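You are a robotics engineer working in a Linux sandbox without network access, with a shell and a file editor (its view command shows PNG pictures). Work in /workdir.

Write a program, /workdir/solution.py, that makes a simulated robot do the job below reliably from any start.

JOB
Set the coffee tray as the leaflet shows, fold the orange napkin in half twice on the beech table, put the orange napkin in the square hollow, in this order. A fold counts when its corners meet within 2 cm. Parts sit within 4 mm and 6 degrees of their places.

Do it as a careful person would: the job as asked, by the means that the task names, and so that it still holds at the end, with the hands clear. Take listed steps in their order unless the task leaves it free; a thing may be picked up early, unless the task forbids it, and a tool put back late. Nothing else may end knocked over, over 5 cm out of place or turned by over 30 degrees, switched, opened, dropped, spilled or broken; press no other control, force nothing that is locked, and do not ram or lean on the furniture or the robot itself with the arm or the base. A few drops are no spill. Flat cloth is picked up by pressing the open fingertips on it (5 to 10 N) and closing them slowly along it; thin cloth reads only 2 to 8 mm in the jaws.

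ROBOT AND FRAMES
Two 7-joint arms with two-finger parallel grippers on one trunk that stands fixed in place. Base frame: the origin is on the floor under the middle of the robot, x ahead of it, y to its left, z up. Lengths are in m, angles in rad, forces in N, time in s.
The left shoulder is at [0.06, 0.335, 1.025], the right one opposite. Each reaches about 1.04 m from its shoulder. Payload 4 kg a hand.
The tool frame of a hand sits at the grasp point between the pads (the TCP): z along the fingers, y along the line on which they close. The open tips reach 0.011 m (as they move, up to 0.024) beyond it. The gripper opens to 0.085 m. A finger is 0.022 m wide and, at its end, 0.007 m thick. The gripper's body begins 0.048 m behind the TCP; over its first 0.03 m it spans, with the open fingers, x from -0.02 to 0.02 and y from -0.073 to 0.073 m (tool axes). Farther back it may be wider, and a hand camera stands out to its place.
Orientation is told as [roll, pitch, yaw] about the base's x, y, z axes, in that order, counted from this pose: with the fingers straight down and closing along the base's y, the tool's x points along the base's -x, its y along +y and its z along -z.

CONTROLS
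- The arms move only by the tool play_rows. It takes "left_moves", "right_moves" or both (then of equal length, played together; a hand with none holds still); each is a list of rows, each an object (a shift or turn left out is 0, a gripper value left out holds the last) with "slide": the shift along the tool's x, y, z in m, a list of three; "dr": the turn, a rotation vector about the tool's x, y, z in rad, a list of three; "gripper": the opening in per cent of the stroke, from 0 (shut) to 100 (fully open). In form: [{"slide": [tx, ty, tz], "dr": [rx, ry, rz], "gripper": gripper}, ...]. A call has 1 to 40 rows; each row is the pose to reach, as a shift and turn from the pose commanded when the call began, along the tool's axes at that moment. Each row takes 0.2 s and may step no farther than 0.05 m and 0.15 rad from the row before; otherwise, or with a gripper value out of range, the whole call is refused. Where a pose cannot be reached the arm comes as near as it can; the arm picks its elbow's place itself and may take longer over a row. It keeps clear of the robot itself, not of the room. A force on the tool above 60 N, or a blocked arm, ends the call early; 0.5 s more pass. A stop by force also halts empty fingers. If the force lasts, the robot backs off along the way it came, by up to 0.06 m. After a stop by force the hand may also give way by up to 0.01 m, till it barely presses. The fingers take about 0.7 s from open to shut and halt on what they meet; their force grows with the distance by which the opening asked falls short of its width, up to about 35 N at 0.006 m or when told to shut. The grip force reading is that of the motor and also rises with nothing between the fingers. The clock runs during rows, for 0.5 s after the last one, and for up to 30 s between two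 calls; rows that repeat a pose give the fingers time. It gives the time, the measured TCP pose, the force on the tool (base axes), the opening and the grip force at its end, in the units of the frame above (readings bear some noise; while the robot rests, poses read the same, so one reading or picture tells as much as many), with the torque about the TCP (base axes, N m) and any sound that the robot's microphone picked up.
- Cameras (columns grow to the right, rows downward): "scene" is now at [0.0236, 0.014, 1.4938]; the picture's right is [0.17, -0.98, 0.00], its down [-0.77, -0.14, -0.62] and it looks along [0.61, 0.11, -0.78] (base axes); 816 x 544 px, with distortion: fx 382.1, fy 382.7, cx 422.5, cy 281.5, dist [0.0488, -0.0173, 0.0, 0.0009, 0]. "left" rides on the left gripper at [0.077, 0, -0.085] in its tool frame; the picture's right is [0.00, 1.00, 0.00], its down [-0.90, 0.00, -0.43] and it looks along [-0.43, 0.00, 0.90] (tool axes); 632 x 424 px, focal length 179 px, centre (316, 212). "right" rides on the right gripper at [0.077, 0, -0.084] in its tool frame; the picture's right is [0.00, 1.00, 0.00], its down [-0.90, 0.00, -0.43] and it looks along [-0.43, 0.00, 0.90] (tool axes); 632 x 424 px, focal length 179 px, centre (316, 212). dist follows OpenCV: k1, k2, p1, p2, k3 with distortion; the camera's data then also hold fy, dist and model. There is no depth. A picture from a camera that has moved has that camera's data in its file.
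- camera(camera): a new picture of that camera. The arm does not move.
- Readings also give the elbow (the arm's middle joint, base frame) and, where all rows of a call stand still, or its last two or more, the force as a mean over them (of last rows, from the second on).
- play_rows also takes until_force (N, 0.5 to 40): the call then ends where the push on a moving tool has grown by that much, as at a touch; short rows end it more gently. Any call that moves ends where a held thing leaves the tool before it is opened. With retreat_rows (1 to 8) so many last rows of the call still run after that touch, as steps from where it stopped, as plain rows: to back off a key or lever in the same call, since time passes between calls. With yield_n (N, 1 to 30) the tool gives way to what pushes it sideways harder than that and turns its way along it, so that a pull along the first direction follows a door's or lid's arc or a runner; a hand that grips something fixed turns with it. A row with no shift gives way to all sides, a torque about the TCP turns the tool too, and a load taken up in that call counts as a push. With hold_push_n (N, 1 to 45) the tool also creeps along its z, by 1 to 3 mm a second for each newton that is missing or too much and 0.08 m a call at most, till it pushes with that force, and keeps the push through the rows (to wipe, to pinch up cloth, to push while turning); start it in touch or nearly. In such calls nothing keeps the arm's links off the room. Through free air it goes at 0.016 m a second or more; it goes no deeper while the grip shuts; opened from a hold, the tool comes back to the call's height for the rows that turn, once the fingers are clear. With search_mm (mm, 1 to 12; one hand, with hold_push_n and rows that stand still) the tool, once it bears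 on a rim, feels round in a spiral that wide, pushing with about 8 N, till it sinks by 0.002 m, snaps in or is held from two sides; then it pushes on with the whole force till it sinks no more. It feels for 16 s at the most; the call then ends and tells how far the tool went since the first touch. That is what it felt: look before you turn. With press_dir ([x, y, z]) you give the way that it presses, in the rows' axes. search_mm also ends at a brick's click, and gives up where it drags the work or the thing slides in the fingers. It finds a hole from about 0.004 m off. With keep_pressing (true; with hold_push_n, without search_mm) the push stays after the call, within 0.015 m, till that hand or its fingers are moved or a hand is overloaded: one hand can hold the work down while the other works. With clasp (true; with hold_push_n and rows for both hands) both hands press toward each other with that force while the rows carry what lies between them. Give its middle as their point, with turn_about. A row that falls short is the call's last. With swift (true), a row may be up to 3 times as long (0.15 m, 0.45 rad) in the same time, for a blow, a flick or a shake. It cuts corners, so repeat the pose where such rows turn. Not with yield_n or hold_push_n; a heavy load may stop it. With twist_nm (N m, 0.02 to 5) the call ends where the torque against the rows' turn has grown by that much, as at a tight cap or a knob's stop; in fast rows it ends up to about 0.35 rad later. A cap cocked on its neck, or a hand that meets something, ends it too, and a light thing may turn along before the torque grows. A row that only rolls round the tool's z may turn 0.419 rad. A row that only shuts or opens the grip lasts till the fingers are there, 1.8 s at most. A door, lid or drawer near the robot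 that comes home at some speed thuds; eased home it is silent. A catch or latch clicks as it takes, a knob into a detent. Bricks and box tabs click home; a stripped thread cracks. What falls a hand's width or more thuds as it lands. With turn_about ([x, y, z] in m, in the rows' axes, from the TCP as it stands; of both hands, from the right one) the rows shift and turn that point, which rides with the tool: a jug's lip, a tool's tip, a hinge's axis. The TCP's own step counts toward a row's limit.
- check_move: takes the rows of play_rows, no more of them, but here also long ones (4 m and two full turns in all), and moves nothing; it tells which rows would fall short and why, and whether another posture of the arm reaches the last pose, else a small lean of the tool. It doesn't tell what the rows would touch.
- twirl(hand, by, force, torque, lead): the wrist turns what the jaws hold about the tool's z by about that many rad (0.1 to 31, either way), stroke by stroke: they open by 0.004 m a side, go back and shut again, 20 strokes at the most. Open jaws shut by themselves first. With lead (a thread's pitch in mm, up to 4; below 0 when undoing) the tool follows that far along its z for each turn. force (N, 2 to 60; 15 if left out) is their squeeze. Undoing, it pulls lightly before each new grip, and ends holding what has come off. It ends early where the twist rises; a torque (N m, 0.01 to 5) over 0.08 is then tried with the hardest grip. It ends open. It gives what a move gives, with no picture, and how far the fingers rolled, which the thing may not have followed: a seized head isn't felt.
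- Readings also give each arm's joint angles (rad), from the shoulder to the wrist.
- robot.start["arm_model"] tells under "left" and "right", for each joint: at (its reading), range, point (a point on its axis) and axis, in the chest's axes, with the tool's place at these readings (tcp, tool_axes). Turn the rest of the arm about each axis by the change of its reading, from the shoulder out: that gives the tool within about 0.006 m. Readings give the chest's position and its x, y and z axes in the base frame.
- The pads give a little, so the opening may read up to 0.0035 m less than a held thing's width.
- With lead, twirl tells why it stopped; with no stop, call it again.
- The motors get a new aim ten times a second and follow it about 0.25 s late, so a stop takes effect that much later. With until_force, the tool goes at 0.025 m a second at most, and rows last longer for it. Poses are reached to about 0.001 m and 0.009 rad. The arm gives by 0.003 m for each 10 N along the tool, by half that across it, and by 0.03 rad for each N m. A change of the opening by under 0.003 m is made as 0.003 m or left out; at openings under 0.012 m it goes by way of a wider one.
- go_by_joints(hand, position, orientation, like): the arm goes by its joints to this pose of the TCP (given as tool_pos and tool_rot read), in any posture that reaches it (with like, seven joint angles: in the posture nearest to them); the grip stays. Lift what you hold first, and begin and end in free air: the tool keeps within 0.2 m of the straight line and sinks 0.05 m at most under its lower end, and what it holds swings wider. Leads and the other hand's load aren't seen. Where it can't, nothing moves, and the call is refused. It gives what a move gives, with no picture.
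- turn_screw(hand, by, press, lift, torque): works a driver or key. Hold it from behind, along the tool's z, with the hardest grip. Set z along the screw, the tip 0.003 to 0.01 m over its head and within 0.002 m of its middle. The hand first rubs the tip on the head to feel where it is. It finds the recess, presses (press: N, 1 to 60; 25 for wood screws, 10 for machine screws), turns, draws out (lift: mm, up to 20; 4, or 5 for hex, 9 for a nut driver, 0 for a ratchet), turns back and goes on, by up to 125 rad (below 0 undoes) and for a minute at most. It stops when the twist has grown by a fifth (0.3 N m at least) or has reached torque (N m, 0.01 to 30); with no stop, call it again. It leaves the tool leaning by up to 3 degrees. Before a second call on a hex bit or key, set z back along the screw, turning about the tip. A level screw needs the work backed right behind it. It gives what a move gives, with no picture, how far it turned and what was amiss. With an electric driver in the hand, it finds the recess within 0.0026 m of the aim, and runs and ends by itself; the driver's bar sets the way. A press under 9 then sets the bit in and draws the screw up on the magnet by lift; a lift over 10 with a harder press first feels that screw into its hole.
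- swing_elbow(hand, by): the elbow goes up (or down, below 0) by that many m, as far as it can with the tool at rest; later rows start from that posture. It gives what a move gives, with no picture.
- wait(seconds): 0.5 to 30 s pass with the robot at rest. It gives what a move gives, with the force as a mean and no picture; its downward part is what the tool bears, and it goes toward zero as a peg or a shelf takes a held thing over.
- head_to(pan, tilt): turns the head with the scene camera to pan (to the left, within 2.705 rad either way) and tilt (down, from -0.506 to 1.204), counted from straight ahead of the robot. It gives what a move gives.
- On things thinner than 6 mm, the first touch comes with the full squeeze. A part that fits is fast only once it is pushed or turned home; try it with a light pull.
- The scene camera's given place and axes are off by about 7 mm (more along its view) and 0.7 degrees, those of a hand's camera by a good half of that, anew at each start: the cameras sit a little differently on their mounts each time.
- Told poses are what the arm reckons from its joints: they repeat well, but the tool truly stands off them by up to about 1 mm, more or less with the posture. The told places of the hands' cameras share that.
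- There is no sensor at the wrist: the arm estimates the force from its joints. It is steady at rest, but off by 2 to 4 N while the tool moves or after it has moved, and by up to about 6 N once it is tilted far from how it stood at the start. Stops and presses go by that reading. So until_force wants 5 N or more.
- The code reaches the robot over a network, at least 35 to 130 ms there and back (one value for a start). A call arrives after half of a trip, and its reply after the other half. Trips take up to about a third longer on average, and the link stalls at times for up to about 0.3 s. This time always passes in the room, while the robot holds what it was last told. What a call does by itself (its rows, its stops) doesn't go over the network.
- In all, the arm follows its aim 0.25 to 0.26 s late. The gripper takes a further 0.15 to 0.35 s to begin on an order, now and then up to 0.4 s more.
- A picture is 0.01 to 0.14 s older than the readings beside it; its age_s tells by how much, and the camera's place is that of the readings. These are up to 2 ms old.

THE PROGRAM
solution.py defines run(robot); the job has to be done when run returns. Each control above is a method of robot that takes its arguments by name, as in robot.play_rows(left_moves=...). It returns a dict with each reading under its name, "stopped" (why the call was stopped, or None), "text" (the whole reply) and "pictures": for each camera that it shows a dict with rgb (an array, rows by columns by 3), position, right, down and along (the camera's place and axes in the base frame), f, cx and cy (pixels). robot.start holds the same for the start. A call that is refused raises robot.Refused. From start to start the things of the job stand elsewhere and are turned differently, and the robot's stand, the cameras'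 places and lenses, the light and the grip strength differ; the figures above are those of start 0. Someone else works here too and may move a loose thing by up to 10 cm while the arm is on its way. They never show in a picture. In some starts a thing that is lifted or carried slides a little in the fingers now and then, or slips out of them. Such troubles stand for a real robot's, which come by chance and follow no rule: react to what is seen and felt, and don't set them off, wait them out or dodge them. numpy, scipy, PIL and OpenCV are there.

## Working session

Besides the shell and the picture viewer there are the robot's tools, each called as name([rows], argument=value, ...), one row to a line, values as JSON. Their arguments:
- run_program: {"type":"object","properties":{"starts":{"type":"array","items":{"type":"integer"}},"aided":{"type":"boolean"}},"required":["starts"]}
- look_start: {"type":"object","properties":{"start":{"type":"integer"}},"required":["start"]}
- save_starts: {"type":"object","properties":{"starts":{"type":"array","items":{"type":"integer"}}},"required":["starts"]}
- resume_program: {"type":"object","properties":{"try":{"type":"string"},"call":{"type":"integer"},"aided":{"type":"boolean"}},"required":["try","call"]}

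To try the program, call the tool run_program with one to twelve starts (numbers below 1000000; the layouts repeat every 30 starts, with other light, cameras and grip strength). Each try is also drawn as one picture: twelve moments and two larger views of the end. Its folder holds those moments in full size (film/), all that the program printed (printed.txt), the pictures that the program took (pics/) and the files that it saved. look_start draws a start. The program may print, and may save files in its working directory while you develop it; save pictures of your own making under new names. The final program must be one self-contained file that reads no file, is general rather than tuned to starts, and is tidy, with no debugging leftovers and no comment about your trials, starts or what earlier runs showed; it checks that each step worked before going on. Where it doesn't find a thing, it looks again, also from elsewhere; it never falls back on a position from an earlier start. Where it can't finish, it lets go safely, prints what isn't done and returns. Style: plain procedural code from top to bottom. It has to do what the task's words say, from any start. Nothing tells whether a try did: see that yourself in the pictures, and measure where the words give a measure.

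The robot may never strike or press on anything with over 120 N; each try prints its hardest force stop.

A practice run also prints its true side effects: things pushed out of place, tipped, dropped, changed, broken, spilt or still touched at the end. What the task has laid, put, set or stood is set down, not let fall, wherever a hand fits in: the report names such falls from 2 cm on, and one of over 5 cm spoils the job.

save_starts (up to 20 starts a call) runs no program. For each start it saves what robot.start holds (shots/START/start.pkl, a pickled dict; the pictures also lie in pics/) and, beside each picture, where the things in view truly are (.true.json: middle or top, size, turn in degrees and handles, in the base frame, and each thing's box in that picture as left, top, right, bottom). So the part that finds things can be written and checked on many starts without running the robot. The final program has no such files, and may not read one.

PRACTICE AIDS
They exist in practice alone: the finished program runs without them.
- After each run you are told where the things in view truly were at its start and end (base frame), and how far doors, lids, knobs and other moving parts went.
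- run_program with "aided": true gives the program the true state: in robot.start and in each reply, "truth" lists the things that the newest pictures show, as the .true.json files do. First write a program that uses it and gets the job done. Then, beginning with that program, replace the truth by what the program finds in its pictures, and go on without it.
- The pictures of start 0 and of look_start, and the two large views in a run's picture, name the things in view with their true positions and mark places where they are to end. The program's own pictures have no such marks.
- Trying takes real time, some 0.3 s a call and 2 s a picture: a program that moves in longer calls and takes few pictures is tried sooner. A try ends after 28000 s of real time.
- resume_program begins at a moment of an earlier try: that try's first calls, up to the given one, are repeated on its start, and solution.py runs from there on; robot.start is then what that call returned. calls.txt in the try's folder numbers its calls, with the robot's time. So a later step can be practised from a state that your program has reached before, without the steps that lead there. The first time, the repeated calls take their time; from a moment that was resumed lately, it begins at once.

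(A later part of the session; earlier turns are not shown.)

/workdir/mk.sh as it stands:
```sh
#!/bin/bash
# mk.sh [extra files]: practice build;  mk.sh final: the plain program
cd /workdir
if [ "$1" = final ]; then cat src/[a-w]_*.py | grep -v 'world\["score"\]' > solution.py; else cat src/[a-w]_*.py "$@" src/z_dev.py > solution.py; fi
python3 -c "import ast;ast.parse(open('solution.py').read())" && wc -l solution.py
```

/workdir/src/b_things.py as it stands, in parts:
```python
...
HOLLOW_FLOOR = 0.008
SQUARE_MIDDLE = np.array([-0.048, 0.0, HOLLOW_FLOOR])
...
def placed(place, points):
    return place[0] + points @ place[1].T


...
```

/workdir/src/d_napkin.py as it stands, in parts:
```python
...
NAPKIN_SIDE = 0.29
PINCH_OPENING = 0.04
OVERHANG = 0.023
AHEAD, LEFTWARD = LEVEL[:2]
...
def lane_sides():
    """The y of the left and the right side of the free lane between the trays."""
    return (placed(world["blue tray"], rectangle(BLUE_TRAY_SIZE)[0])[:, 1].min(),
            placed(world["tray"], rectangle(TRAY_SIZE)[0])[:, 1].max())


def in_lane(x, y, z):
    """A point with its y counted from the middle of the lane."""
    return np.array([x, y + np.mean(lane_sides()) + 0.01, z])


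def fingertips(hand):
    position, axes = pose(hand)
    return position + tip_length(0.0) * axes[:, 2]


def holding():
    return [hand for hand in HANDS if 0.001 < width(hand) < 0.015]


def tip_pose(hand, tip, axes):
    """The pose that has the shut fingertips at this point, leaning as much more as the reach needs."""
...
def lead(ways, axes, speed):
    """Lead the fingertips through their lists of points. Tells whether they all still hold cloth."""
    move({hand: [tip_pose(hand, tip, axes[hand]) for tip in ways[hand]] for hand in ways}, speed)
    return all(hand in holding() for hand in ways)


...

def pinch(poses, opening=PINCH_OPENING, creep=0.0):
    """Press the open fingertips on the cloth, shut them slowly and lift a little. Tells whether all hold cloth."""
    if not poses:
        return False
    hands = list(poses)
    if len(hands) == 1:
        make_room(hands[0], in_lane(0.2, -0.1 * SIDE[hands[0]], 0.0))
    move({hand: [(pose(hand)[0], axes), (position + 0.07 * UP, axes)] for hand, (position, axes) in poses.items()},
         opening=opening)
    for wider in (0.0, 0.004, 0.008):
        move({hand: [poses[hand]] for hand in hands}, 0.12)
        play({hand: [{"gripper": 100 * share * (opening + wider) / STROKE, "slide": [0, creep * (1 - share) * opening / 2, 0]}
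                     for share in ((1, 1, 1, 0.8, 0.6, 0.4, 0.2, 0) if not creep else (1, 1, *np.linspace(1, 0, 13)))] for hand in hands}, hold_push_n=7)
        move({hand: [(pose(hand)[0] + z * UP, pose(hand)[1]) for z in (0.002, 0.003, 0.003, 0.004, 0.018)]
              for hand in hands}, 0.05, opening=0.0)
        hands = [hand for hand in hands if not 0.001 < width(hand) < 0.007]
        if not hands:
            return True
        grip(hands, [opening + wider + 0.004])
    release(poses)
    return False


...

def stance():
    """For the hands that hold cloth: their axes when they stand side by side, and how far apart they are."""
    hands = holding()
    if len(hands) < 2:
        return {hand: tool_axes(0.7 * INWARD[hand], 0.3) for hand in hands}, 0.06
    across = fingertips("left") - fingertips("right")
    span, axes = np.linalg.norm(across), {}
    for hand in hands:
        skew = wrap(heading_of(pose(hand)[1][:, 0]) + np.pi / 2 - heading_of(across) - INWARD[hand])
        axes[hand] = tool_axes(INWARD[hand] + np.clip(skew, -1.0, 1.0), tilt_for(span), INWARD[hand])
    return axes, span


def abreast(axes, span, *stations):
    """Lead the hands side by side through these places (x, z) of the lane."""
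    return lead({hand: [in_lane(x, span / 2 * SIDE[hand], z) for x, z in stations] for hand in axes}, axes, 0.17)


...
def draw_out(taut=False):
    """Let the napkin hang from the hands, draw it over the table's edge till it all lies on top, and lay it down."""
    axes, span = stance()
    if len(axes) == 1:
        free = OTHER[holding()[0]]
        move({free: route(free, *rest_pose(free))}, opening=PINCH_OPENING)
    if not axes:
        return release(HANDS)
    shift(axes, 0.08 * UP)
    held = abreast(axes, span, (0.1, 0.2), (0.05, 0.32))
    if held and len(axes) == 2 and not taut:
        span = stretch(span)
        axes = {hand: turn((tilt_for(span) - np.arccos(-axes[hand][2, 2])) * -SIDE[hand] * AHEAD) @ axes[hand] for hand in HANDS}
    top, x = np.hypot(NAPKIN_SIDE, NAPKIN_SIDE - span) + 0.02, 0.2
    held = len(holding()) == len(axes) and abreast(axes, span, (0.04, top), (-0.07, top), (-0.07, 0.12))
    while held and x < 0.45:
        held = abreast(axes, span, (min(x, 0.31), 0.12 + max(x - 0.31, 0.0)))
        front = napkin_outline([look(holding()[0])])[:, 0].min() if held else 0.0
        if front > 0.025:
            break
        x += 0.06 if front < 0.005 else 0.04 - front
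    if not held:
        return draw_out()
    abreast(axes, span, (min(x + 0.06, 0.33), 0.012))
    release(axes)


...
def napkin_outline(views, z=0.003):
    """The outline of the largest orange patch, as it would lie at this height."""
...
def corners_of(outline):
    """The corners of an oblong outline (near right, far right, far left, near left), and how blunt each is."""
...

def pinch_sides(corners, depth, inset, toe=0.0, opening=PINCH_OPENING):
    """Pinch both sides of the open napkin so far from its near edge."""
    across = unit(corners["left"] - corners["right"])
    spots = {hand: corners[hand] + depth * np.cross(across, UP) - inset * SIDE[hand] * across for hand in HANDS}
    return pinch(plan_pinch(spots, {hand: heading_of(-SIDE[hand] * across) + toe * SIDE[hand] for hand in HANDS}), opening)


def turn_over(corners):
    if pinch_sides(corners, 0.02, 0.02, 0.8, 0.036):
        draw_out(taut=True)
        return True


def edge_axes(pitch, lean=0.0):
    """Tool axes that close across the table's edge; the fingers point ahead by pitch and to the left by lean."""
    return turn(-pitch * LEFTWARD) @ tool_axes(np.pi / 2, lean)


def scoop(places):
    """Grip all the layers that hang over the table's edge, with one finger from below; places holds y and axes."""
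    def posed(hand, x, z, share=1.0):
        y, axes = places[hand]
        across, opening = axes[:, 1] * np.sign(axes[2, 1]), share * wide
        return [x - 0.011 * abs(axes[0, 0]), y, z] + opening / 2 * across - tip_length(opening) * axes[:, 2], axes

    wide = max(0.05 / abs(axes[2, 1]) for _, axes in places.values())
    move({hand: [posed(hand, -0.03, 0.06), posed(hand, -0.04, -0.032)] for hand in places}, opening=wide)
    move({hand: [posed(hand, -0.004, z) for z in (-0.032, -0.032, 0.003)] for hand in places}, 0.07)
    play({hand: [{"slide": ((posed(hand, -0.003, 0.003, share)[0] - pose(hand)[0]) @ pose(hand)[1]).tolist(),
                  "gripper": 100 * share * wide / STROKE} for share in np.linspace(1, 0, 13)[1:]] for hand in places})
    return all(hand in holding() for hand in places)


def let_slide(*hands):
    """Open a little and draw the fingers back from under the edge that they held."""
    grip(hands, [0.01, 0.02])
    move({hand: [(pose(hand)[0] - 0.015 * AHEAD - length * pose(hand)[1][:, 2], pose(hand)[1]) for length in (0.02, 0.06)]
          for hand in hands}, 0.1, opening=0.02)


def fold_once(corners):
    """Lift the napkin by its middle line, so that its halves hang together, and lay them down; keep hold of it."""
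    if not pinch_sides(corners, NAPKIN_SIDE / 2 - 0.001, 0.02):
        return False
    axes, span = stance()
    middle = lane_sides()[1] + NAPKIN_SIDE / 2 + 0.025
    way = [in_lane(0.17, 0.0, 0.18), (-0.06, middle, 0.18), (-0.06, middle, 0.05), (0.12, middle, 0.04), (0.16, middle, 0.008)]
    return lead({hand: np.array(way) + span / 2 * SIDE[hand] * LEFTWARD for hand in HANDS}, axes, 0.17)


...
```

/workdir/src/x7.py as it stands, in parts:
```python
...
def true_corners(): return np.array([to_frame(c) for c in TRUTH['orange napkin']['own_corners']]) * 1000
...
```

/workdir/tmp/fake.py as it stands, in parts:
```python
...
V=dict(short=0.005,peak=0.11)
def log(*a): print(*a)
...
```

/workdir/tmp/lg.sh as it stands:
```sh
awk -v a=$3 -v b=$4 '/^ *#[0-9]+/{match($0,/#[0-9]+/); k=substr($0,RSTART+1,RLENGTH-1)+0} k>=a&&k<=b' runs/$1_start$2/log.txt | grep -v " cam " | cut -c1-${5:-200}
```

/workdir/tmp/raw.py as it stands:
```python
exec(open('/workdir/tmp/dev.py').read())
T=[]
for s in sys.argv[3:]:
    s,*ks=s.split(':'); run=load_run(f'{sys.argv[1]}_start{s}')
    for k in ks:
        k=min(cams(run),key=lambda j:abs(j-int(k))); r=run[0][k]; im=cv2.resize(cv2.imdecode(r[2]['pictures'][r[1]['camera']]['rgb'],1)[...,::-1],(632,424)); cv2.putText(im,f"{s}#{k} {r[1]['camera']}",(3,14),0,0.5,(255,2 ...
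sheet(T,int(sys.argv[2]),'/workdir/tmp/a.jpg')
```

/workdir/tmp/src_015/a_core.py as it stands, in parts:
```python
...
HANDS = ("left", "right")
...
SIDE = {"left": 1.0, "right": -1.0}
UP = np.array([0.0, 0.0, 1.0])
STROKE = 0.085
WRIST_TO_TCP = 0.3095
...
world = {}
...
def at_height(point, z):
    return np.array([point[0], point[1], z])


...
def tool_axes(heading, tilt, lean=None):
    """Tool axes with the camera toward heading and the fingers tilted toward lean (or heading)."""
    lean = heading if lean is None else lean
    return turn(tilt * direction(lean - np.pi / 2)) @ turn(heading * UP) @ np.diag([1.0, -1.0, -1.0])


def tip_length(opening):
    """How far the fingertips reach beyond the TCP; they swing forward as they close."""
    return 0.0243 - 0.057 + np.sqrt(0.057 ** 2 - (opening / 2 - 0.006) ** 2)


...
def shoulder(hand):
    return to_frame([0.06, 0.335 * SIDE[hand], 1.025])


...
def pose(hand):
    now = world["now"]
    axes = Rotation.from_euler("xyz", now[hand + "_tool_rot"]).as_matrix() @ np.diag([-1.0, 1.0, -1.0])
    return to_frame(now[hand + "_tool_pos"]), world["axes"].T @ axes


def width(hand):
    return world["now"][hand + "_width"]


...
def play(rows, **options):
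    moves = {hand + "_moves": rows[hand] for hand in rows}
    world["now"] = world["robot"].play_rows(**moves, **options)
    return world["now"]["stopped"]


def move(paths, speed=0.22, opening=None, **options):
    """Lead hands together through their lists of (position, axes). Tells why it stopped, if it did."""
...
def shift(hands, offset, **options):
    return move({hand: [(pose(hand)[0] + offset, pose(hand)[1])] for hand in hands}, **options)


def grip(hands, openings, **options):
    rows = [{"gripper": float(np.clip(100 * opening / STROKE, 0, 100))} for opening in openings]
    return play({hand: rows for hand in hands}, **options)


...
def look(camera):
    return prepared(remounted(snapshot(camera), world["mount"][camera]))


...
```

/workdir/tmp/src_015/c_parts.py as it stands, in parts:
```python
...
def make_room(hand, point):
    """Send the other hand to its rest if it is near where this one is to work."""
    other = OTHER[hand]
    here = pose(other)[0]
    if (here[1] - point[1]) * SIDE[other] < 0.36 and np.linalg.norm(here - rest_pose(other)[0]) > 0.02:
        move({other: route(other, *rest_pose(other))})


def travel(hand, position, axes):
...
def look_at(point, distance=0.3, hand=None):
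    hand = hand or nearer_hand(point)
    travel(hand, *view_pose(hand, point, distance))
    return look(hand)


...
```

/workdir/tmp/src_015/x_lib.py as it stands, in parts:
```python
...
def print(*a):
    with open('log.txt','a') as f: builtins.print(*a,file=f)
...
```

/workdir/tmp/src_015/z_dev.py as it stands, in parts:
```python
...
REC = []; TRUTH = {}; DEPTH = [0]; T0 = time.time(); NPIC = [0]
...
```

```bash
cd /workdir && cp src/d_napkin.py tmp/d_025.py && python3 - <<'E'
import re
s=open('src/d_napkin.py').read()
def rep(a,b):
    global s
    assert s.count(a)==1,(s.count(a),a)
    s=s.replace(a,b)
rep('OVERHANG = 0.023','OVERHANG = 0.02')
i=s.index('def pinch(poses'); j=s.index('def stance()')
s=s[:i]+'''def pinch(poses, openings=(0.04, 0.044, 0.048)):
    """Press the open fingertips on the cloth, shut them slowly and lift a little. Tells whether all hold cloth."""
    if not poses:
        return False
    hands = list(poses)
    if len(hands) == 1:
        make_room(hands[0], in_lane(0.2, -0.1 * SIDE[hands[0]], 0.0))
    move({hand: [(pose(hand)[0], axes), (position + 0.07 * UP, axes)] for hand, (position, axes) in poses.items()},
         opening=openings[0])
    for opening in openings:
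        if opening != openings[0]:
            grip(hands, [opening])
        move({hand: [poses[hand]] for hand in hands}, 0.12)
        grip(hands, opening * np.array([1, 1, 1, 0.8, 0.6, 0.4, 0.2, 0]), hold_push_n=7)
        move({hand: [(pose(hand)[0] + z * UP, pose(hand)[1]) for z in (0.002, 0.003, 0.003, 0.004, 0.018)]
              for hand in hands}, 0.05, opening=0.0)
        hands = [hand for hand in hands if not 0.001 < width(hand) < 0.007]
        if not hands:
            return True
    release(poses)
    return False


def release(hands, sweep=0.0):
    """Let go, brush the pinched ridge over to the back by so much, and rise."""
    gap = V["gap"] if sweep else PINCH_OPENING
    grip(hands, [gap / 2, gap])
    if sweep:
        ends = {hand: tip_pose(hand, fingertips(hand) + [sweep, 0.0, -0.004], pose(hand)[1]) for hand in hands}
        move({hand: [(position + (gap / 2 + 0.007) * abs(axes[2, 1]) * UP, axes)]
              for hand, (position, axes) in ends.items()}, 0.1)
    shift(hands, 0.06 * UP, speed=0.1, opening=PINCH_OPENING)


'''+s[j:]
rep('''    abreast(axes, span, (min(x + 0.06, 0.33), 0.012))
    release(axes)''','''    abreast(axes, span, (min(x + 0.05, 0.32), 0.009))
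    release(axes, V["sweep"] * (len(axes) == 2))''')
rep('INWARD[hand] + np.clip(skew, -1.0, 1.0)','INWARD[hand] + V["skew"] * np.clip(skew, -1.0, 1.0)')
rep('''def pinch_sides(corners, depth, inset, toe=0.0, opening=PINCH_OPENING):''','''def pinch_sides(corners, depth, toe, openings):''')
rep('- inset * SIDE[hand] * across','- 0.02 * SIDE[hand] * across')
rep('for hand in HANDS}), opening)','for hand in HANDS}), openings)')
rep('pinch_sides(corners, 0.02, 0.02, 0.8, 0.036)','pinch_sides(corners, 0.02, 0.8, (0.036, 0.04, 0.044))')
rep('''    move({hand: [posed(hand, -0.004, z) for z in (-0.032, -0.032, 0.003)] for hand in places}, 0.07)
''','''    way = (-0.004, -0.032), (-0.004, -0.03), (-0.008, -0.018), (-0.02, -0.003), (-0.004, -0.016), (-0.004, -0.014), (-0.004, 0.003)
    move({hand: [posed(hand, x, z) for x, z in way] for hand in places}, 0.06)
''')
i=s.index('def fold_once(')
s=s[:i]+'''def sides_at(outline, x):
    """The y of the outline's left and right side this far from the table's edge."""
    gaps = np.abs(outline[:, 0] - x)
    across = outline[gaps < gaps.min() + 0.012, 1]
    return across.max(), across.min()


def fold_once(corners):
    """Lift the napkin by its middle line, so that its halves hang together, and lay them down; keep hold of it."""
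    if not pinch_sides(corners, NAPKIN_SIDE / 2 - 0.003, 0.0, [PINCH_OPENING]):
        return False
    axes, span = stance()
    middle = np.clip((shoulder("left")[1] + shoulder("right")[1]) / 2 + 0.13, lane_sides()[1] + 0.17, in_lane(0, 0, 0)[1])
    way = [in_lane(0.17, 0.0, 0.18), (-0.06, middle, 0.18), (-0.06, middle, 0.05), (0.12, middle, 0.04), (0.16, middle, 0.008)]
    return lead({hand: np.array(way) + span / 2 * SIDE[hand] * LEFTWARD for hand in HANDS}, axes, 0.17)


def lay_over_edge(outline):
    """Lay the held fold down anew, so that the open side sticks out a little over the table's edge."""
    right, _, _, left = corners_of(outline)[0]
    ways = {}
    for hand, corner in zip(HANDS, (left, right)):
        x, y, _ = fingertips(hand) - (corner[0] + V["over"]) * AHEAD
        ways[hand] = np.array([(0.08, y, 0.15), (-0.05, y, 0.15), (-0.05, y, 0.05), (x - 0.04, y, 0.035), (x, y, 0.008)])
    return lead(ways, stance()[0], 0.17)


def fold_again(outline):
    """Take both left corners at the table's edge, and lay that end on the right end, watching where that lies."""
    release(["right"], 0.04)
    move({"right": [(in_lane(-0.03, -0.06, 0.12), edge_axes(0.9))]})
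    if not scoop({"right": (sides_at(outline, 0.012)[0] - 0.014, edge_axes(0.9))}):
        return False
    depths, starts = {"left": 0.09, "right": 0.012}, {hand: fingertips(hand) for hand in HANDS}
    insets = {hand: sides_at(outline, depths[hand])[0] - starts[hand][1] for hand in HANDS}
    ends = {hand: sides_at(outline, depths[hand])[1] for hand in HANDS}
    for shares in (np.linspace(0, 0.875, 8)[1:], [0.95], [1.0]):
        if len(shares) == 1:
            outline = napkin_outline([look("right")])
            ends = {hand: y + np.clip(sides_at(outline, depths[hand])[1] - y, -0.02, 0.005) for hand, y in ends.items()}
        world["score"] = log("ends", ends, insets)
        paths = {hand: [] for hand in HANDS}
        for share in shares:
            axes = {"left": tool_axes(np.pi * (share - 0.5), 0.3, -np.pi / 2 - 0.9 * share),
                    "right": tool_axes(np.pi * (0.5 - share), np.interp(share, [0, 0.6, 1], [0.9, 0.7, V["pitch"]]), 0.0)}
            for hand in HANDS:
                step = [0.0, share * (ends[hand] + insets[hand] - starts[hand][1]), np.interp(share, [0, 0.5, 1], [0, 0.118, 0.005])]
                paths[hand].append(tip_pose(hand, starts[hand] + step, axes[hand]))
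        move(paths, 0.15)
    held = len(holding()) == 2
    let_slide("right")
    release(["left"], 0.04)
    return held


def see_folded():
    """The outline of the napkin that lies folded twice in the right half of the lane."""
    travel("right", *tip_pose("right", in_lane(0.09, -0.15, 0.16), tool_axes(np.pi / 2, 0.0)))
    return napkin_outline([look("right")], 0.005)


def press_on(way, slide=np.zeros(3)):
    """Stroke along these points with the open fingertips, press on the last, and slide the cloth by so much."""
    axes = tool_axes(0.0, 0.0)
    way = [(point + (tip_length(STROKE) + 0.008) * UP, axes) for point in way]
    move({"right": [(way[0][0] + 0.05 * UP, axes)]}, opening=STROKE)
    move({"right": way}, 0.08)
    shares = np.r_[np.zeros(4), np.linspace(0, 1, int(np.linalg.norm(slide) / 0.006) + 2)]
    play({"right": [{"slide": (share * slide @ axes).tolist()} for share in shares]}, hold_push_n=V["push"])
    shift(["right"], 0.05 * UP, speed=0.1)


def stroke_corners(outline, floor):
    """Stroke the near edge of the folded napkin flat, out to its corners."""
    corner = at_height(corners_of(outline)[0][0], floor) + (STROKE / 2 + 0.014) * LEFTWARD
    press_on([corner + 0.05 * AHEAD, corner + 0.006 * AHEAD])


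def slide_folded(outline, by):
    """Draw the folded napkin along the table by its leading side."""
    corners = corners_of(outline)[0]
    press_on([corners[[1, 2] if by > 0 else [0, 3]].mean(0) - 0.035 * np.sign(by) * AHEAD], by * AHEAD)


def put_napkin(outline):
    """Take all layers at both ends of the near edge, and lay the napkin in the square hollow from the back."""
    left, right = sides_at(outline, 0.012)
    lean = np.clip((left + right - shoulder("left")[1] - shoulder("right")[1]) / 2 / WRIST_TO_TCP, 0.0, 0.25)
    leans = {hand: lean - 0.3 * SIDE[hand] for hand in HANDS}
    left += 0.012 * leans["left"] - 0.014
    right = min(right + 0.017 + 0.012 * leans["right"], left - 0.106)
    if not scoop({hand: (y, edge_axes(0.75, leans[hand])) for hand, y in zip(HANDS, (left, right))}):
        return False
    half = (fingertips("left")[1] - fingertips("right")[1]) / 2
    way = np.array([(0.0, 0.0, 0.165), (0.088, 0.0, 0.15), (0.088, 0.0, 0.135), (0.06, 0.0, 0.11), (-0.042, 0.0, 0.013)])
    ways = {hand: [fingertips(hand) + [0.07, 0.0, 0.1], fingertips(hand) + [0.11, 0.0, 0.17],
                   *placed(world["tray"], SQUARE_MIDDLE + way + (half * SIDE[hand] + 0.004) * LEFTWARD)] for hand in HANDS}
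    held = lead(ways, {hand: world["tray"][1] @ edge_axes(0.55, leans[hand]) for hand in HANDS}, 0.12)
    let_slide(*HANDS)
    move({hand: [tip_pose(hand, fingertips(hand) + [0.06, 0.07 * SIDE[hand], 0.12], edge_axes(0.0, leans[hand]))]
          for hand in HANDS})
    return held
'''
open('src/d_napkin.py','w').write(s)
E
cat > tmp/joblib.py <<'E'
def say(*a): print(*a, file=open('/workdir/tmp/jobs.out', 'a'))
def corners_now(tag):
    c = true_corners()
    say(tag.ljust(8), '#%d' % len(REC), c[world['order']].round().astype(int).tolist(), 'max %d' % max(np.linalg.norm(a - b) for a in c for b in c), 'w%.1f/%.1f' % (1000 * width('left'), 1000 * width('right')), 'top %d' % (1000 * TRUTH['orange napkin']['top_z'] - 740))
V.update(gap=0.02, sweep=0.055, skew=1, over=0.02, pitch=0.6, push=5)
def both(): return napkin_outline([look(h) for h in HANDS])
def in_hollow(): return napkin_outline([look_at(placed(world['tray'], SQUARE_MIDDLE), 0.25)], 0.013)
def rest():
    abreast(*stance(), (0.17, 0.18), (-0.06, 0.18), (-0.06, 0.05), (0.12, 0.04), (0.16, 0.008)); corners_now('laid')
    lay_over_edge(both()); corners_now('edge')
    ok = fold_again(both()); outline = see_folded(); corners_now('fold2')
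    if ok: after(outline)
def after(outline):
    slide_folded(outline, 0.045); outline = see_folded(); corners_now('slid')
    stroke_corners(outline, 0.0); outline = see_folded(); corners_now('stroked')
    slide_folded(outline, -corners_of(outline)[0][[0, 3], 0].mean() - 0.024); outline = see_folded(); corners_now('back')
    ok = put_napkin(outline); outline = in_hollow(); corners_now('put')
    stroke_corners(outline, HOLLOW_FLOOR); in_hollow(); corners_now('end')
E
sed -i 's/^V=dict.*/V=dict(gap=0.02, sweep=0.055, skew=1, over=0.02, pitch=0.6, push=5)/' tmp/fake.py
python3 tmp/fake.py 025_start11 "
VERB=1
o=at(100); print(fold_once(near_corners(o))); o=at(109); print(lay_over_edge(o)); print(fold_again(o-[0.05,0,0])); o=at(126); see_folded(); slide_folded(o,0.045); stroke_corners(o,0); print(put_napkin(o))
o=at(100); turn_over(near_corners(o))"
```

```text
    l [198 138  76] h-1.7 z[-0.03 -0.29]  r [ 168 -116   76] h1.5 z[0.03 0.29] 
    l [198 138   6] h-1.7 z[-0.03 -0.29]  r [ 168 -116    6] h1.5 z[0.03 0.29] 
    l [198 138   6] h-1.7 z[-0.03 -0.29]  r [ 168 -116    6] h1.5 z[0.03 0.29] 
    l [198 138  24] h-1.7 z[-0.03 -0.29]  r [ 168 -116   24] h1.5 z[0.03 0.29] 
    l [160  96  11] h-1.6 z[-0.  -0.3]  r [ 160 -160   11] h1.6 z[0.  0.3] 
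True
    l [107  94  11] h-1.6 z[ 0.  -0.3]  r [ 106 -159   11] h1.6 z[0.  0.3] 
True
    r [ 106 -159   11] h1.6 z[0.  0.3] 
    r [ 146 -159   11] h1.6 z[0.  0.3] 
    r [ 146 -159   71] h1.6 z[0.  0.3] 
    r [-11 -58 105] h1.6 z[ 0.78 -0.  ] 
    r [-16 105 -11] h1.6 z[ 0.78 -0.  ] 
    r [ 20 105  24] h1.6 z[ 0.78 -0.  ] 
    r [ -3 105   3] h1.6 z[ 0.78 -0.  ] 
ends {'left': np.float64(-0.1745000000000161), 'right': np.float64(-0.17900000000001592)} {'left': np.float64(0.018294926430434053), 'right': np.float64(0.013999999999999957)}
    l [ 107 -125   48] h1.2 z[-0.21 -0.21]  r [  -3 -131   39] h-1.2 z[0.59 0.  ] 
ends {'left': np.float64(-0.16950000000001608), 'right': np.float64(-0.17400000000001592)} {'left': np.float64(0.018294926430434053), 'right': np.float64(0.013999999999999957)}
    l [ 107 -137   33] h0.4 z[-0.22 -0.2 ]  r [  -3 -144   23] h-0.5 z[0.58 0.  ] 
    l [ 107 -139   30] h1.4 z[-0.22 -0.19]  r [  -3 -147   20] h-1.4 z[ 0.57 -0.  ] 
ends {'left': np.float64(-0.16450000000001608), 'right': np.float64(-0.16900000000001592)} {'left': np.float64(0.018294926430434053), 'right': np.float64(0.013999999999999957)}
    l [ 107 -145   20] h0.6 z[-0.23 -0.19]  r [  -3 -154   10] h-0.7 z[ 0.57 -0.  ] 
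    l [ 107 -146   18] h1.6 z[-0.23 -0.18]  r [  -3 -155    8] h-1.6 z[ 0.56 -0.  ] 
    r [  -3 -155    8] h-1.6 z[ 0.56 -0.  ] 
    r [ -26 -155   23] h-1.0 z[ 0.56 -0.  ] 
    r [ -52 -155   58] h-1.6 z[ 0.56 -0.  ] 
    l [ 107 -146   18] h1.6 z[-0.23 -0.18] 
    l [ 143 -146   20] h0.9 z[-0.23 -0.18] 
    l [ 147 -146   20] h1.6 z[-0.23 -0.18] 
    l [ 147 -146   74] h0.9 z[-0.23 -0.18] 
    l [ 147 -146   80] h1.6 z[-0.23 -0.18] 
True
    l [ 19 309 236] h0.0 z[0.2 0. ] 
    r [  90 -148  160] h1.6 z[0. 0.] 
    r [  90 -110   45] h0.0 z[0. 0.] 
    r [  90 -110   -5] h0.0 z[0. 0.] 
    r [ 135 -110   -5] h0.0 z[0. 0.] 
    r [ 135 -110   45] h0.0 z[0. 0.] 
    r [  38 -128   45] h0.0 z[0. 0.] 
    r [  -6 -128   -5] h0.0 z[0. 0.] 
    r [  -6 -128   -5] h0.0 z[0. 0.] 
    r [  -6 -128   45] h0.0 z[0. 0.] 
    l [ -8 -50 -13] h1.5 z[ 0.68 -0.06] FAR r [ -12 -156  -12] h2.0 z[0.58 0.51] 
    l [ 28 -50  22] h1.5 z[ 0.68 -0.06] FAR r [  24 -156   23] h2.0 z[0.58 0.51] 
    l [ -3 -50   3] h1.5 z[ 0.68 -0.06] FAR r [  -7 -160    3] h2.0 z[0.58 0.51] 
    l [ 113 -245   22] h1.5 z[ 0.52 -0.06]  r [ 112 -356   26] h1.9 z[0.45 0.51] 
    l [ 113 -245   22] h1.5 z[ 0.52 -0.06]  r [ 112 -356   26] h1.9 z[0.45 0.51] 
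    l [  67 -242   73] h1.5 z[ 0.52 -0.06]  r [  70 -386   70] h1.9 z[0.45 0.51] 
    l [ 127 -172  193] h1.6 z[-0.   -0.06]  r [ 130 -456  195] h1.6 z[0.   0.51] 
True
    l [ 77 152  75] h-1.1 z[ 0.09 -0.18]  r [  47 -102   76] h0.7 z[0.23 0.18] 
    l [ 77 152   5] h-1.1 z[ 0.09 -0.18]  r [  47 -102    6] h0.7 z[0.23 0.18] 
    l [ 77 152   5] h-1.1 z[ 0.09 -0.18]  r [  47 -102    6] h0.7 z[0.23 0.18] 
    l [ 77 152  23] h-1.1 z[ 0.09 -0.18]  r [  47 -102   24] h0.7 z[0.23 0.18] 
    l [ 77 152 103] h-1.1 z[ 0.09 -0.18]  r [  47 -102  104] h0.7 z[0.23 0.18] 
    l [ 50 130 323] h-0.9 z[-0.  -0.3]  r [  50 -126  322] h0.7 z[-0.   0.3] 
    l [-70 130 123] h-0.9 z[-0.  -0.3]  r [ -70 -126  122] h0.7 z[-0.   0.3] 
    l [200 130 123] h-0.9 z[-0.  -0.3]  r [ 200 -126  122] h0.7 z[-0.   0.3] 
    l [250 130  12] h-0.9 z[-0.  -0.3]  r [ 250 -126   12] h0.8 z[0.05 0.32] 
    l [250 130  12] h-0.9 z[-0.  -0.3]  r [ 250 -126   12] h0.8 z[0.05 0.32] 
    l [305 130  13] h-1.0 z[ 0.03 -0.3 ]  r [ 305 -126   15] h0.8 z[0.17 0.39] 
    l [305 130  73] h-1.0 z[ 0.03 -0.3 ] FAR r [ 305 -126   75] h0.8 z[0.17 0.39] FAR
```

```bash
cd /workdir && ./mk.sh src/x9.py && echo "017_start15 104 rest()" > tmp/jobs.txt && : > tmp/jobs.out
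```

```text
1687 solution.py
```

resume_program(try="017_start15", call=104, aided=true)

```text
start 15: the program ran to its end; ended at 324 s after 77 calls; force stops 0; side effects: none; picture: runs/026_start15/film.png
truly, at the start (base frame, m): copper cup holder middle [0.62, 0.369, 0.763], turned -87.0 degrees; porcelain cup middle [0.616, 0.453, 0.765], turned -87.0 degrees; copper dome middle [0.73, 0.374, 0.763], turned -87.0 degrees; teal tumbler middle [0.736, 0.457, 0.781], turned -87.0 degrees; brass sweet dish middle [0.747, 0.54, 0.761], turned -87.0 degrees; pink sweet middle [0.597, 0.533, 0.752], turned -87.0 degrees; brass dish lid middle [0.672, 0.536, 0.76], turned -87.0 degrees; orange napkin middle [0.691, 0.118, 0.762], its own corners [[0.689, 0.095, 0.744], [0.778, 0.112, 0.741], [0.719, 0.101, 0.795], [0.577, 0.138, 0.741]], 24% lying open; beech table top [0.88, 0.13, 0.74], turned -90.0 degrees; square hollow top [0.632, -0.17, 0.748], turned -90.0 degrees; blue cup tray middle [0.676, 0.451, 0.747], turned -87.0 degrees
truly, at the end (base frame, m): copper cup holder middle [0.62, 0.369, 0.763], turned -87.0 degrees; porcelain cup middle [0.616, 0.453, 0.765], turned -87.0 degrees; copper dome middle [0.73, 0.374, 0.763], turned -87.0 degrees; teal tumbler middle [0.736, 0.457, 0.781], turned -87.0 degrees; brass sweet dish middle [0.747, 0.54, 0.761], turned -87.0 degrees; pink sweet middle [0.597, 0.533, 0.752], turned -87.0 degrees; brass dish lid middle [0.672, 0.536, 0.76], turned -87.0 degrees; orange napkin middle [0.623, -0.158, 0.756], its own corners [[0.652, -0.17, 0.749], [0.573, -0.235, 0.749], [0.559, -0.233, 0.749], [0.557, -0.231, 0.749]], 26% lying open; beech table top [0.88, 0.13, 0.74], turned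 -90.0 degrees; square hollow top [0.632, -0.17, 0.748], turned -90.0 degrees; walnut coffee tray middle [0.68, -0.17, 0.748], turned -90.0 degrees; blue cup tray middle [0.676, 0.451, 0.747], turned -87.0 degrees
real 1044 clock 324.1
```

```bash
cd /workdir && cat tmp/jobs.out && sh tmp/lg.sh 026 15 0 100 170
```

```text
== 026_start15 017_start15 104 rest()
laid     #2 [[38, 135, 1], [29, 142, 1], [42, -147, 1], [54, -156, 1]] max 299 w2.1/1.5 top 22
edge     #7 [[-11, 138, -7], [-21, 146, -10], [-16, -144, -6], [-4, -153, -1]] max 299 w2.1/1.5 top 21
fold2    #35 [[-10, -162, 4], [-13, -160, 0], [-8, -157, 1], [4, -162, 1]] max 17 w39.5/84.7 top 31
slid     #43 [[35, -166, 5], [35, -164, 1], [40, -160, 2], [52, -165, 1]] max 17 w39.5/84.7 top 20
stroked  #51 [[23, -163, 2], [33, -163, 1], [40, -160, 2], [52, -165, 1]] max 29 w39.5/84.7 top 20
back     #59 [[-23, -165, -2], [-14, -162, -2], [-7, -159, -1], [4, -165, 1]] max 27 w39.5/84.7 top 19
put      #70 [[95, -368, 9], [94, -366, 9], [103, -367, 9], [185, -308, 9]] max 108 w19.9/84.7 top 43
end      #78 [[80, -366, 9], [82, -368, 9], [96, -370, 9], [174, -304, 9]] max 112 w19.9/84.7 top 46
 /workdir/runs/026_start15 13
 #1 t174/522  L25 [160.6, 131.5, 34.3] R(h-1.57 t0.30) F[-2, -1, 3] w2.1 R25 [161.0, -131.1, 34.9] R(h1.58 t0.30) F[2, -3, 0] w1.5 
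    TRUE napkin [[54, -156, 1], [42, -147, 1], [29, 142, 1], [38, 135, 1]] 0.49 top 0.022 {}
 #6 t181/558  L18 [109.8, 131.9, 32.8] R(h-1.57 t0.30) F[-3, 0, 2] w2.1 R18 [102.0, -130.7, 33.6] R(h1.58 t0.30) F[0, -2, 1] w1.5 
    TRUE napkin [[-4, -153, -1], [-16, -144, -6], [-21, 146, -10], [-11, 138, -7]] 0.48 top 0.021 {}
 > fold_again (<(503, 3)>) 
  #11 t186/579  R2 [101.8, -131.2, 34.4] R(h1.58 t0.30) F[-1, -2, 1] w19.6 
  #12 t187/584  R3 [141.9, -131.2, 33.5] R(h1.58 t0.30) F[1, -1, -1] w19.6 
     TRUE napkin [[3, -155, 1], [-5, -150, 2], [-22, 143, -9], [-12, 136, -7]] 0.49 top 0.022 {}
  #13 t188/589  R3 [141.6, -131.2, 94.2] R(h1.58 t0.30) F[2, -2, -2] w39.5 
  #14 t193/612  R7 [-29.6, -61.0, 119.6] R(h1.57 t0.90) F[4, -5, 0] w39.5 
  #15 t195/624  R8 [-34.8, 132.4, 4.5] R(h1.57 t0.91) F[3, -3, 0] w63.6 
  #16 t199/638  R14 [2.2, 130.4, 38.1] R(h1.57 t0.89) F[2, -4, -1] w63.6 
     TRUE napkin [[2, -155, 1], [-6, -150, 1], [-20, 138, 24], [-12, 134, 10]] 0.49 top 0.024 {}
  #17 t202/651  R12 [-20.1, 130.6, 19.6] R(h1.57 t0.90) F[6, -4, 3] w2.1 
     TRUE napkin [[2, -155, 1], [-6, -150, 1], [-21, 138, 21], [-11, 133, 12]] 0.49 top 0.022 {}
  ends {'left': np.float64(-0.14150000000001728), 'right': np.float64(-0.15350000000001685)} {'left': np.float64(0.015494044021792053), 'right': np.float64(0.014473896446
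  #18 t208/689  L28 [113.4, -90.7, 68.8] R(h1.19 t0.30) F[-6, 2, 2] w2.1 R28 [-14.6, -104.7, 58.3] R(h-1.24 t0.63) F[7, -4, 2] w2.1 
     TRUE napkin [[0, -158, 1], [-9, -151, 1], [-14, -108, 60], [-6, -109, 51]] 0.24 top 0.060 {}
  ends {'left': np.float64(-0.15650000000001674), 'right': np.float64(-0.15950000000001663)} {'left': np.float64(0.015494044021792053), 'right': np.float64(0.014473896446
  #21 t210/702  L2 [113.8, -123.0, 52.0] R(h1.44 t0.30) F[-6, 0, 3] w2.1 R2 [-14.1, -132.0, 41.5] R(h-1.45 t0.62) F[6, -2, 2] w2.1 
     TRUE napkin [[0, -159, 1], [-10, -153, 0], [-15, -136, 43], [-7, -137, 33]] 0.23 top 0.043 {}
  ends {'left': np.float64(-0.15800000000001668), 'right': np.float64(-0.15950000000001663)} {'left': np.float64(0.015494044021792053), 'right': np.float64(0.014473896446
  #24 t213/717  L2 [113.8, -138.2, 39.7] R(h1.60 t0.30) F[-9, 0, 1] w2.1 R2 [-13.8, -143.6, 31.2] R(h-1.57 t0.61) F[8, -1, 5] w2.1 
     TRUE napkin [[2, -162, 1], [-10, -156, 3], [-15, -147, 32], [-7, -149, 23]] 0.23 top 0.032 {}
  #25 t215/729  R2 [-11.9, -142.7, 31.4] R(h-1.56 t0.61) F[3, -4, 0] w19.9 
     TRUE napkin [[4, -162, 1], [-7, -157, 1], [-14, -148, 20], [-8, -155, 17]] 0.23 top 0.032 {}
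  #26 t217/737  R4 [-66.3, -145.9, 78.9] R(h-1.57 t0.59) F[2, -3, 0] w19.9 MISS6 
     TRUE napkin [[4, -162, 1], [-8, -157, 2], [-13, -160, 0], [-8, -164, 4]] 0.23 top 0.032 {}
  #27 t218/744  L2 [117.4, -137.3, 41.3] R(h1.60 t0.29) F[-4, -1, 4] w19.6 
  #28 t220/748  L3 [156.3, -136.7, 42.6] R(h1.60 t0.29) F[-1, 0, 3] w19.6 
  #29 t221/751  L3 [157.0, -137.1, 102.6] R(h1.60 t0.29) F[-1, 1, 2] w39.5 
 < fold_again  True None 
 #30 t225/755  L17 [14.9, 357.7, 261.3] R(h-0.00 t0.20) F[-2, 1, 2] w39.5 
 #31 t226/755  R2 [-65.9, -144.4, 145.1] R(h-1.57 t0.59) F[1, -4, 1] w19.9 
 #32 t232/763  R28 [90.2, -150.2, 184.4] R(h1.57 t0.01) F[0, -4, -2] w84.7 
 #35 t237/771  R12 [93.2, -88.2, 69.3] R(h0.00 t0.00) F[2, -3, -2] w84.7 
 #36 t238/776  R4 [93.8, -87.8, 19.0] R(h0.00 t0.00) F[0, -3, 1] w84.7 
    TRUE napkin [[5, -164, 1], [-7, -159, 2], [-12, -162, 1], [-9, -164, 5]] 0.23 top 0.031 {}
 #37 t242/791  R13 [139.3, -87.3, 13.2] R(h0.00 t0.00) F[-2, -3, 4] w85.7 MISS6 
    TRUE napkin [[52, -165, 1], [40, -160, 2], [36, -164, 1], [38, -166, 6]] 0.23 top 0.029 {}
 #38 t243/795  R3 [138.4, -88.3, 58.4] R(h0.00 t0.00) F[2, -4, -3] w84.7 MISS5 
    TRUE napkin [[52, -165, 1], [40, -160, 2], [35, -164, 1], [35, -166, 5]] 0.25 top 0.020 {}
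 #39 t244/796  R2 [139.4, -88.1, 146.1] R(h0.00 t0.00) F[2, -1, -2] w84.7 
 #40 t247/800  R13 [90.1, -149.7, 183.6] R(h1.57 t0.00) F[2, -2, 0] w84.7 
 #43 t251/808  R12 [80.3, -112.2, 68.9] R(h-0.00 t0.00) F[1, -2, -1] w84.7 
 #44 t253/814  R7 [37.0, -113.0, 18.8] R(h0.00 t0.00) F[3, -2, -2] w84.7 
    TRUE napkin [[52, -165, 1], [40, -160, 2], [33, -163, 1], [24, -162, 2]] 0.25 top 0.020 {}
 #45 t255/822  R6 [37.5, -112.8, 13.2] R(h0.00 t0.01) F[2, -3, 6] w85.7 MISS6 
    TRUE napkin [[52, -165, 0], [41, -160, 0], [33, -163, 0], [24, -163, 2]] 0.25 top 0.020 {}
 #46 t256/826  R3 [37.0, -112.9, 60.2] R(h0.00 t0.00) F[2, -4, -2] w84.7 
    TRUE napkin [[52, -165, 1], [40, -160, 2], [33, -163, 1], [23, -163, 2]] 0.25 top 0.020 {}
 #47 t257/828  R2 [37.4, -112.4, 144.6] R(h0.00 t0.00) F[1, -3, -4] w84.7 
 #48 t261/831  R13 [90.0, -149.8, 184.6] R(h1.57 t0.00) F[0, -1, -1] w84.7 
 #51 t265/838  R12 [59.1, -95.8, 68.6] R(h-0.01 t0.00) F[2, -4, 0] w84.7 
 #52 t266/841  R4 [60.2, -96.4, 18.6] R(h0.01 t0.00) F[0, -2, 0] w84.7 
 #53 t270/858  R14 [13.9, -96.1, 13.6] R(h0.01 t0.00) F[5, -1, 6] w85.7 MISS6 
    TRUE napkin [[5, -164, 0], [-6, -159, 1], [-14, -162, 1], [-22, -164, 5]] 0.26 top 0.019 {}
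 #54 t271/864  R3 [11.4, -96.9, 60.3] R(h0.01 t0.00) F[2, -2, -2] w84.7 MISS4 
    TRUE napkin [[4, -165, 1], [-7, -159, -1], [-14, -162, -2], [-23, -165, -2]] 0.26 top 0.019 {}
 #55 t272/865  R2 [11.3, -97.1, 144.4] R(h0.01 t0.00) F[1, -5, -2] w84.7 
 #56 t275/869  R13 [90.2, -149.7, 184.1] R(h1.57 t0.01) F[1, -2, -1] w84.7 
 > put_napkin (<(375, 3)>) 
  #59 t281/878  L18 [-24.7, -36.0, 3.0] R(h1.46 t0.76) F[1, 1, 1] w73.5 R18 [-26.4, -151.5, 4.0] R(h1.87 t0.84) F[3, -5, 0] w73.9 
  #60 t284/891  L14 [11.2, -36.5, 39.1] R(h1.46 t0.76) F[2, 1, 1] w73.5 R14 [9.9, -151.4, 37.8] R(h1.87 t0.85) F[2, -5, -1] w73.9 
     TRUE napkin [[4, -164, 1], [-7, -159, 5], [-11, -161, 8], [-10, -165, 6]] 0.24 top 0.024 {}
  #61 t288/911  L12 [-20.0, -34.7, 20.8] R(h1.46 t0.76) F[1, 2, 1] w11.6 R12 [-18.8, -153.9, 24.0] R(h1.88 t0.86) F[3, -5, 8] w3.2 MISS6 
     TRUE napkin [[2, -163, 0], [-5, -157, 8], [-10, -160, 14], [-9, -161, 12]] 0.24 top 0.023 {}
  #62 t295/966  L32 [97.6, -243.8, 43.1] R(h1.48 t0.58) F[0, 2, 2] w10.4 R32 [97.6, -362.9, 40.1] R(h1.80 t0.68) F[3, -4, 1] w2.9 
     TRUE napkin [[185, -308, 10], [109, -366, 22], [105, -369, 28], [105, -369, 28]] 0.24 top 0.062 {}
  #63 t301/995  L2 [98.3, -243.2, 42.5] R(h1.47 t0.58) F[0, 3, 0] w19.9 R2 [97.3, -363.3, 38.8] R(h1.80 t0.68) F[2, -3, 2] w19.9 
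     TRUE napkin [[185, -308, 9], [104, -367, 13], [98, -367, 23], [97, -370, 22]] 0.25 top 0.045 {}
  #64 t303/1001  L4 [52.3, -233.3, 93.2] R(h1.47 t0.58) F[2, 1, 0] w19.9 R4 [54.0, -388.2, 86.0] R(h1.80 t0.68) F[1, -2, 1] w19.9 
     TRUE napkin [[185, -308, 9], [103, -367, 9], [94, -366, 9], [95, -368, 9]] 0.26 top 0.043 {}
  #65 t306/1004  L5 [124.7, -163.3, 218.9] R(h1.58 t0.17) F[-3, 0, 0] w19.9 R5 [125.1, -457.6, 213.3] R(h1.57 t0.44) F[3, -1, -2] w19.9 
 < put_napkin  True  
 #66 t310/1008  L16 [15.2, 358.1, 261.6] R(h-0.00 t0.20) F[0, 3, 2] w19.9 
 #67 t313/1012  R14 [99.2, -319.6, 166.0] R(h0.28 t0.10) F[0, -3, 0] w84.7 
 #70 t315/1017  R3 [135.8, -320.2, 77.2] R(h0.00 t0.00) F[1, -4, 0] w85.1 
 #71 t317/1022  R7 [90.8, -320.4, 27.4] R(h-0.00 t0.01) F[2, -2, -1] w84.7 
    TRUE napkin [[173, -304, 9], [96, -370, 9], [82, -368, 9], [81, -369, 9]] 0.26 top 0.050 {}
 #72 t319/1033  R6 [92.0, -319.7, 21.1] R(h-0.00 t0.00) F[1, -4, 5] w85.7 MISS6 
    TRUE napkin [[174, -304, 9], [97, -370, 8], [83, -368, 8], [81, -365, 8]] 0.25 top 0.052 {}
 #73 t320/1038  R3 [91.6, -320.3, 68.4] R(h-0.00 t0.00) F[0, -2, -2] w84.7 
 #74 t322/1040  R2 [91.4, -320.5, 144.9] R(h-0.00 t0.00) F[1, -2, -2] w84.7 
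 #75 t323/1041  R4 [99.2, -319.5, 166.2] R(h0.28 t0.10) F[1, -2, 0] w84.7 
```

```bash
cd /workdir && python3 tmp/raw.py 026 3 15:3:5:8:20:23:34:42:50:58:69:77:10 && echo ok
```

```text
ok
```

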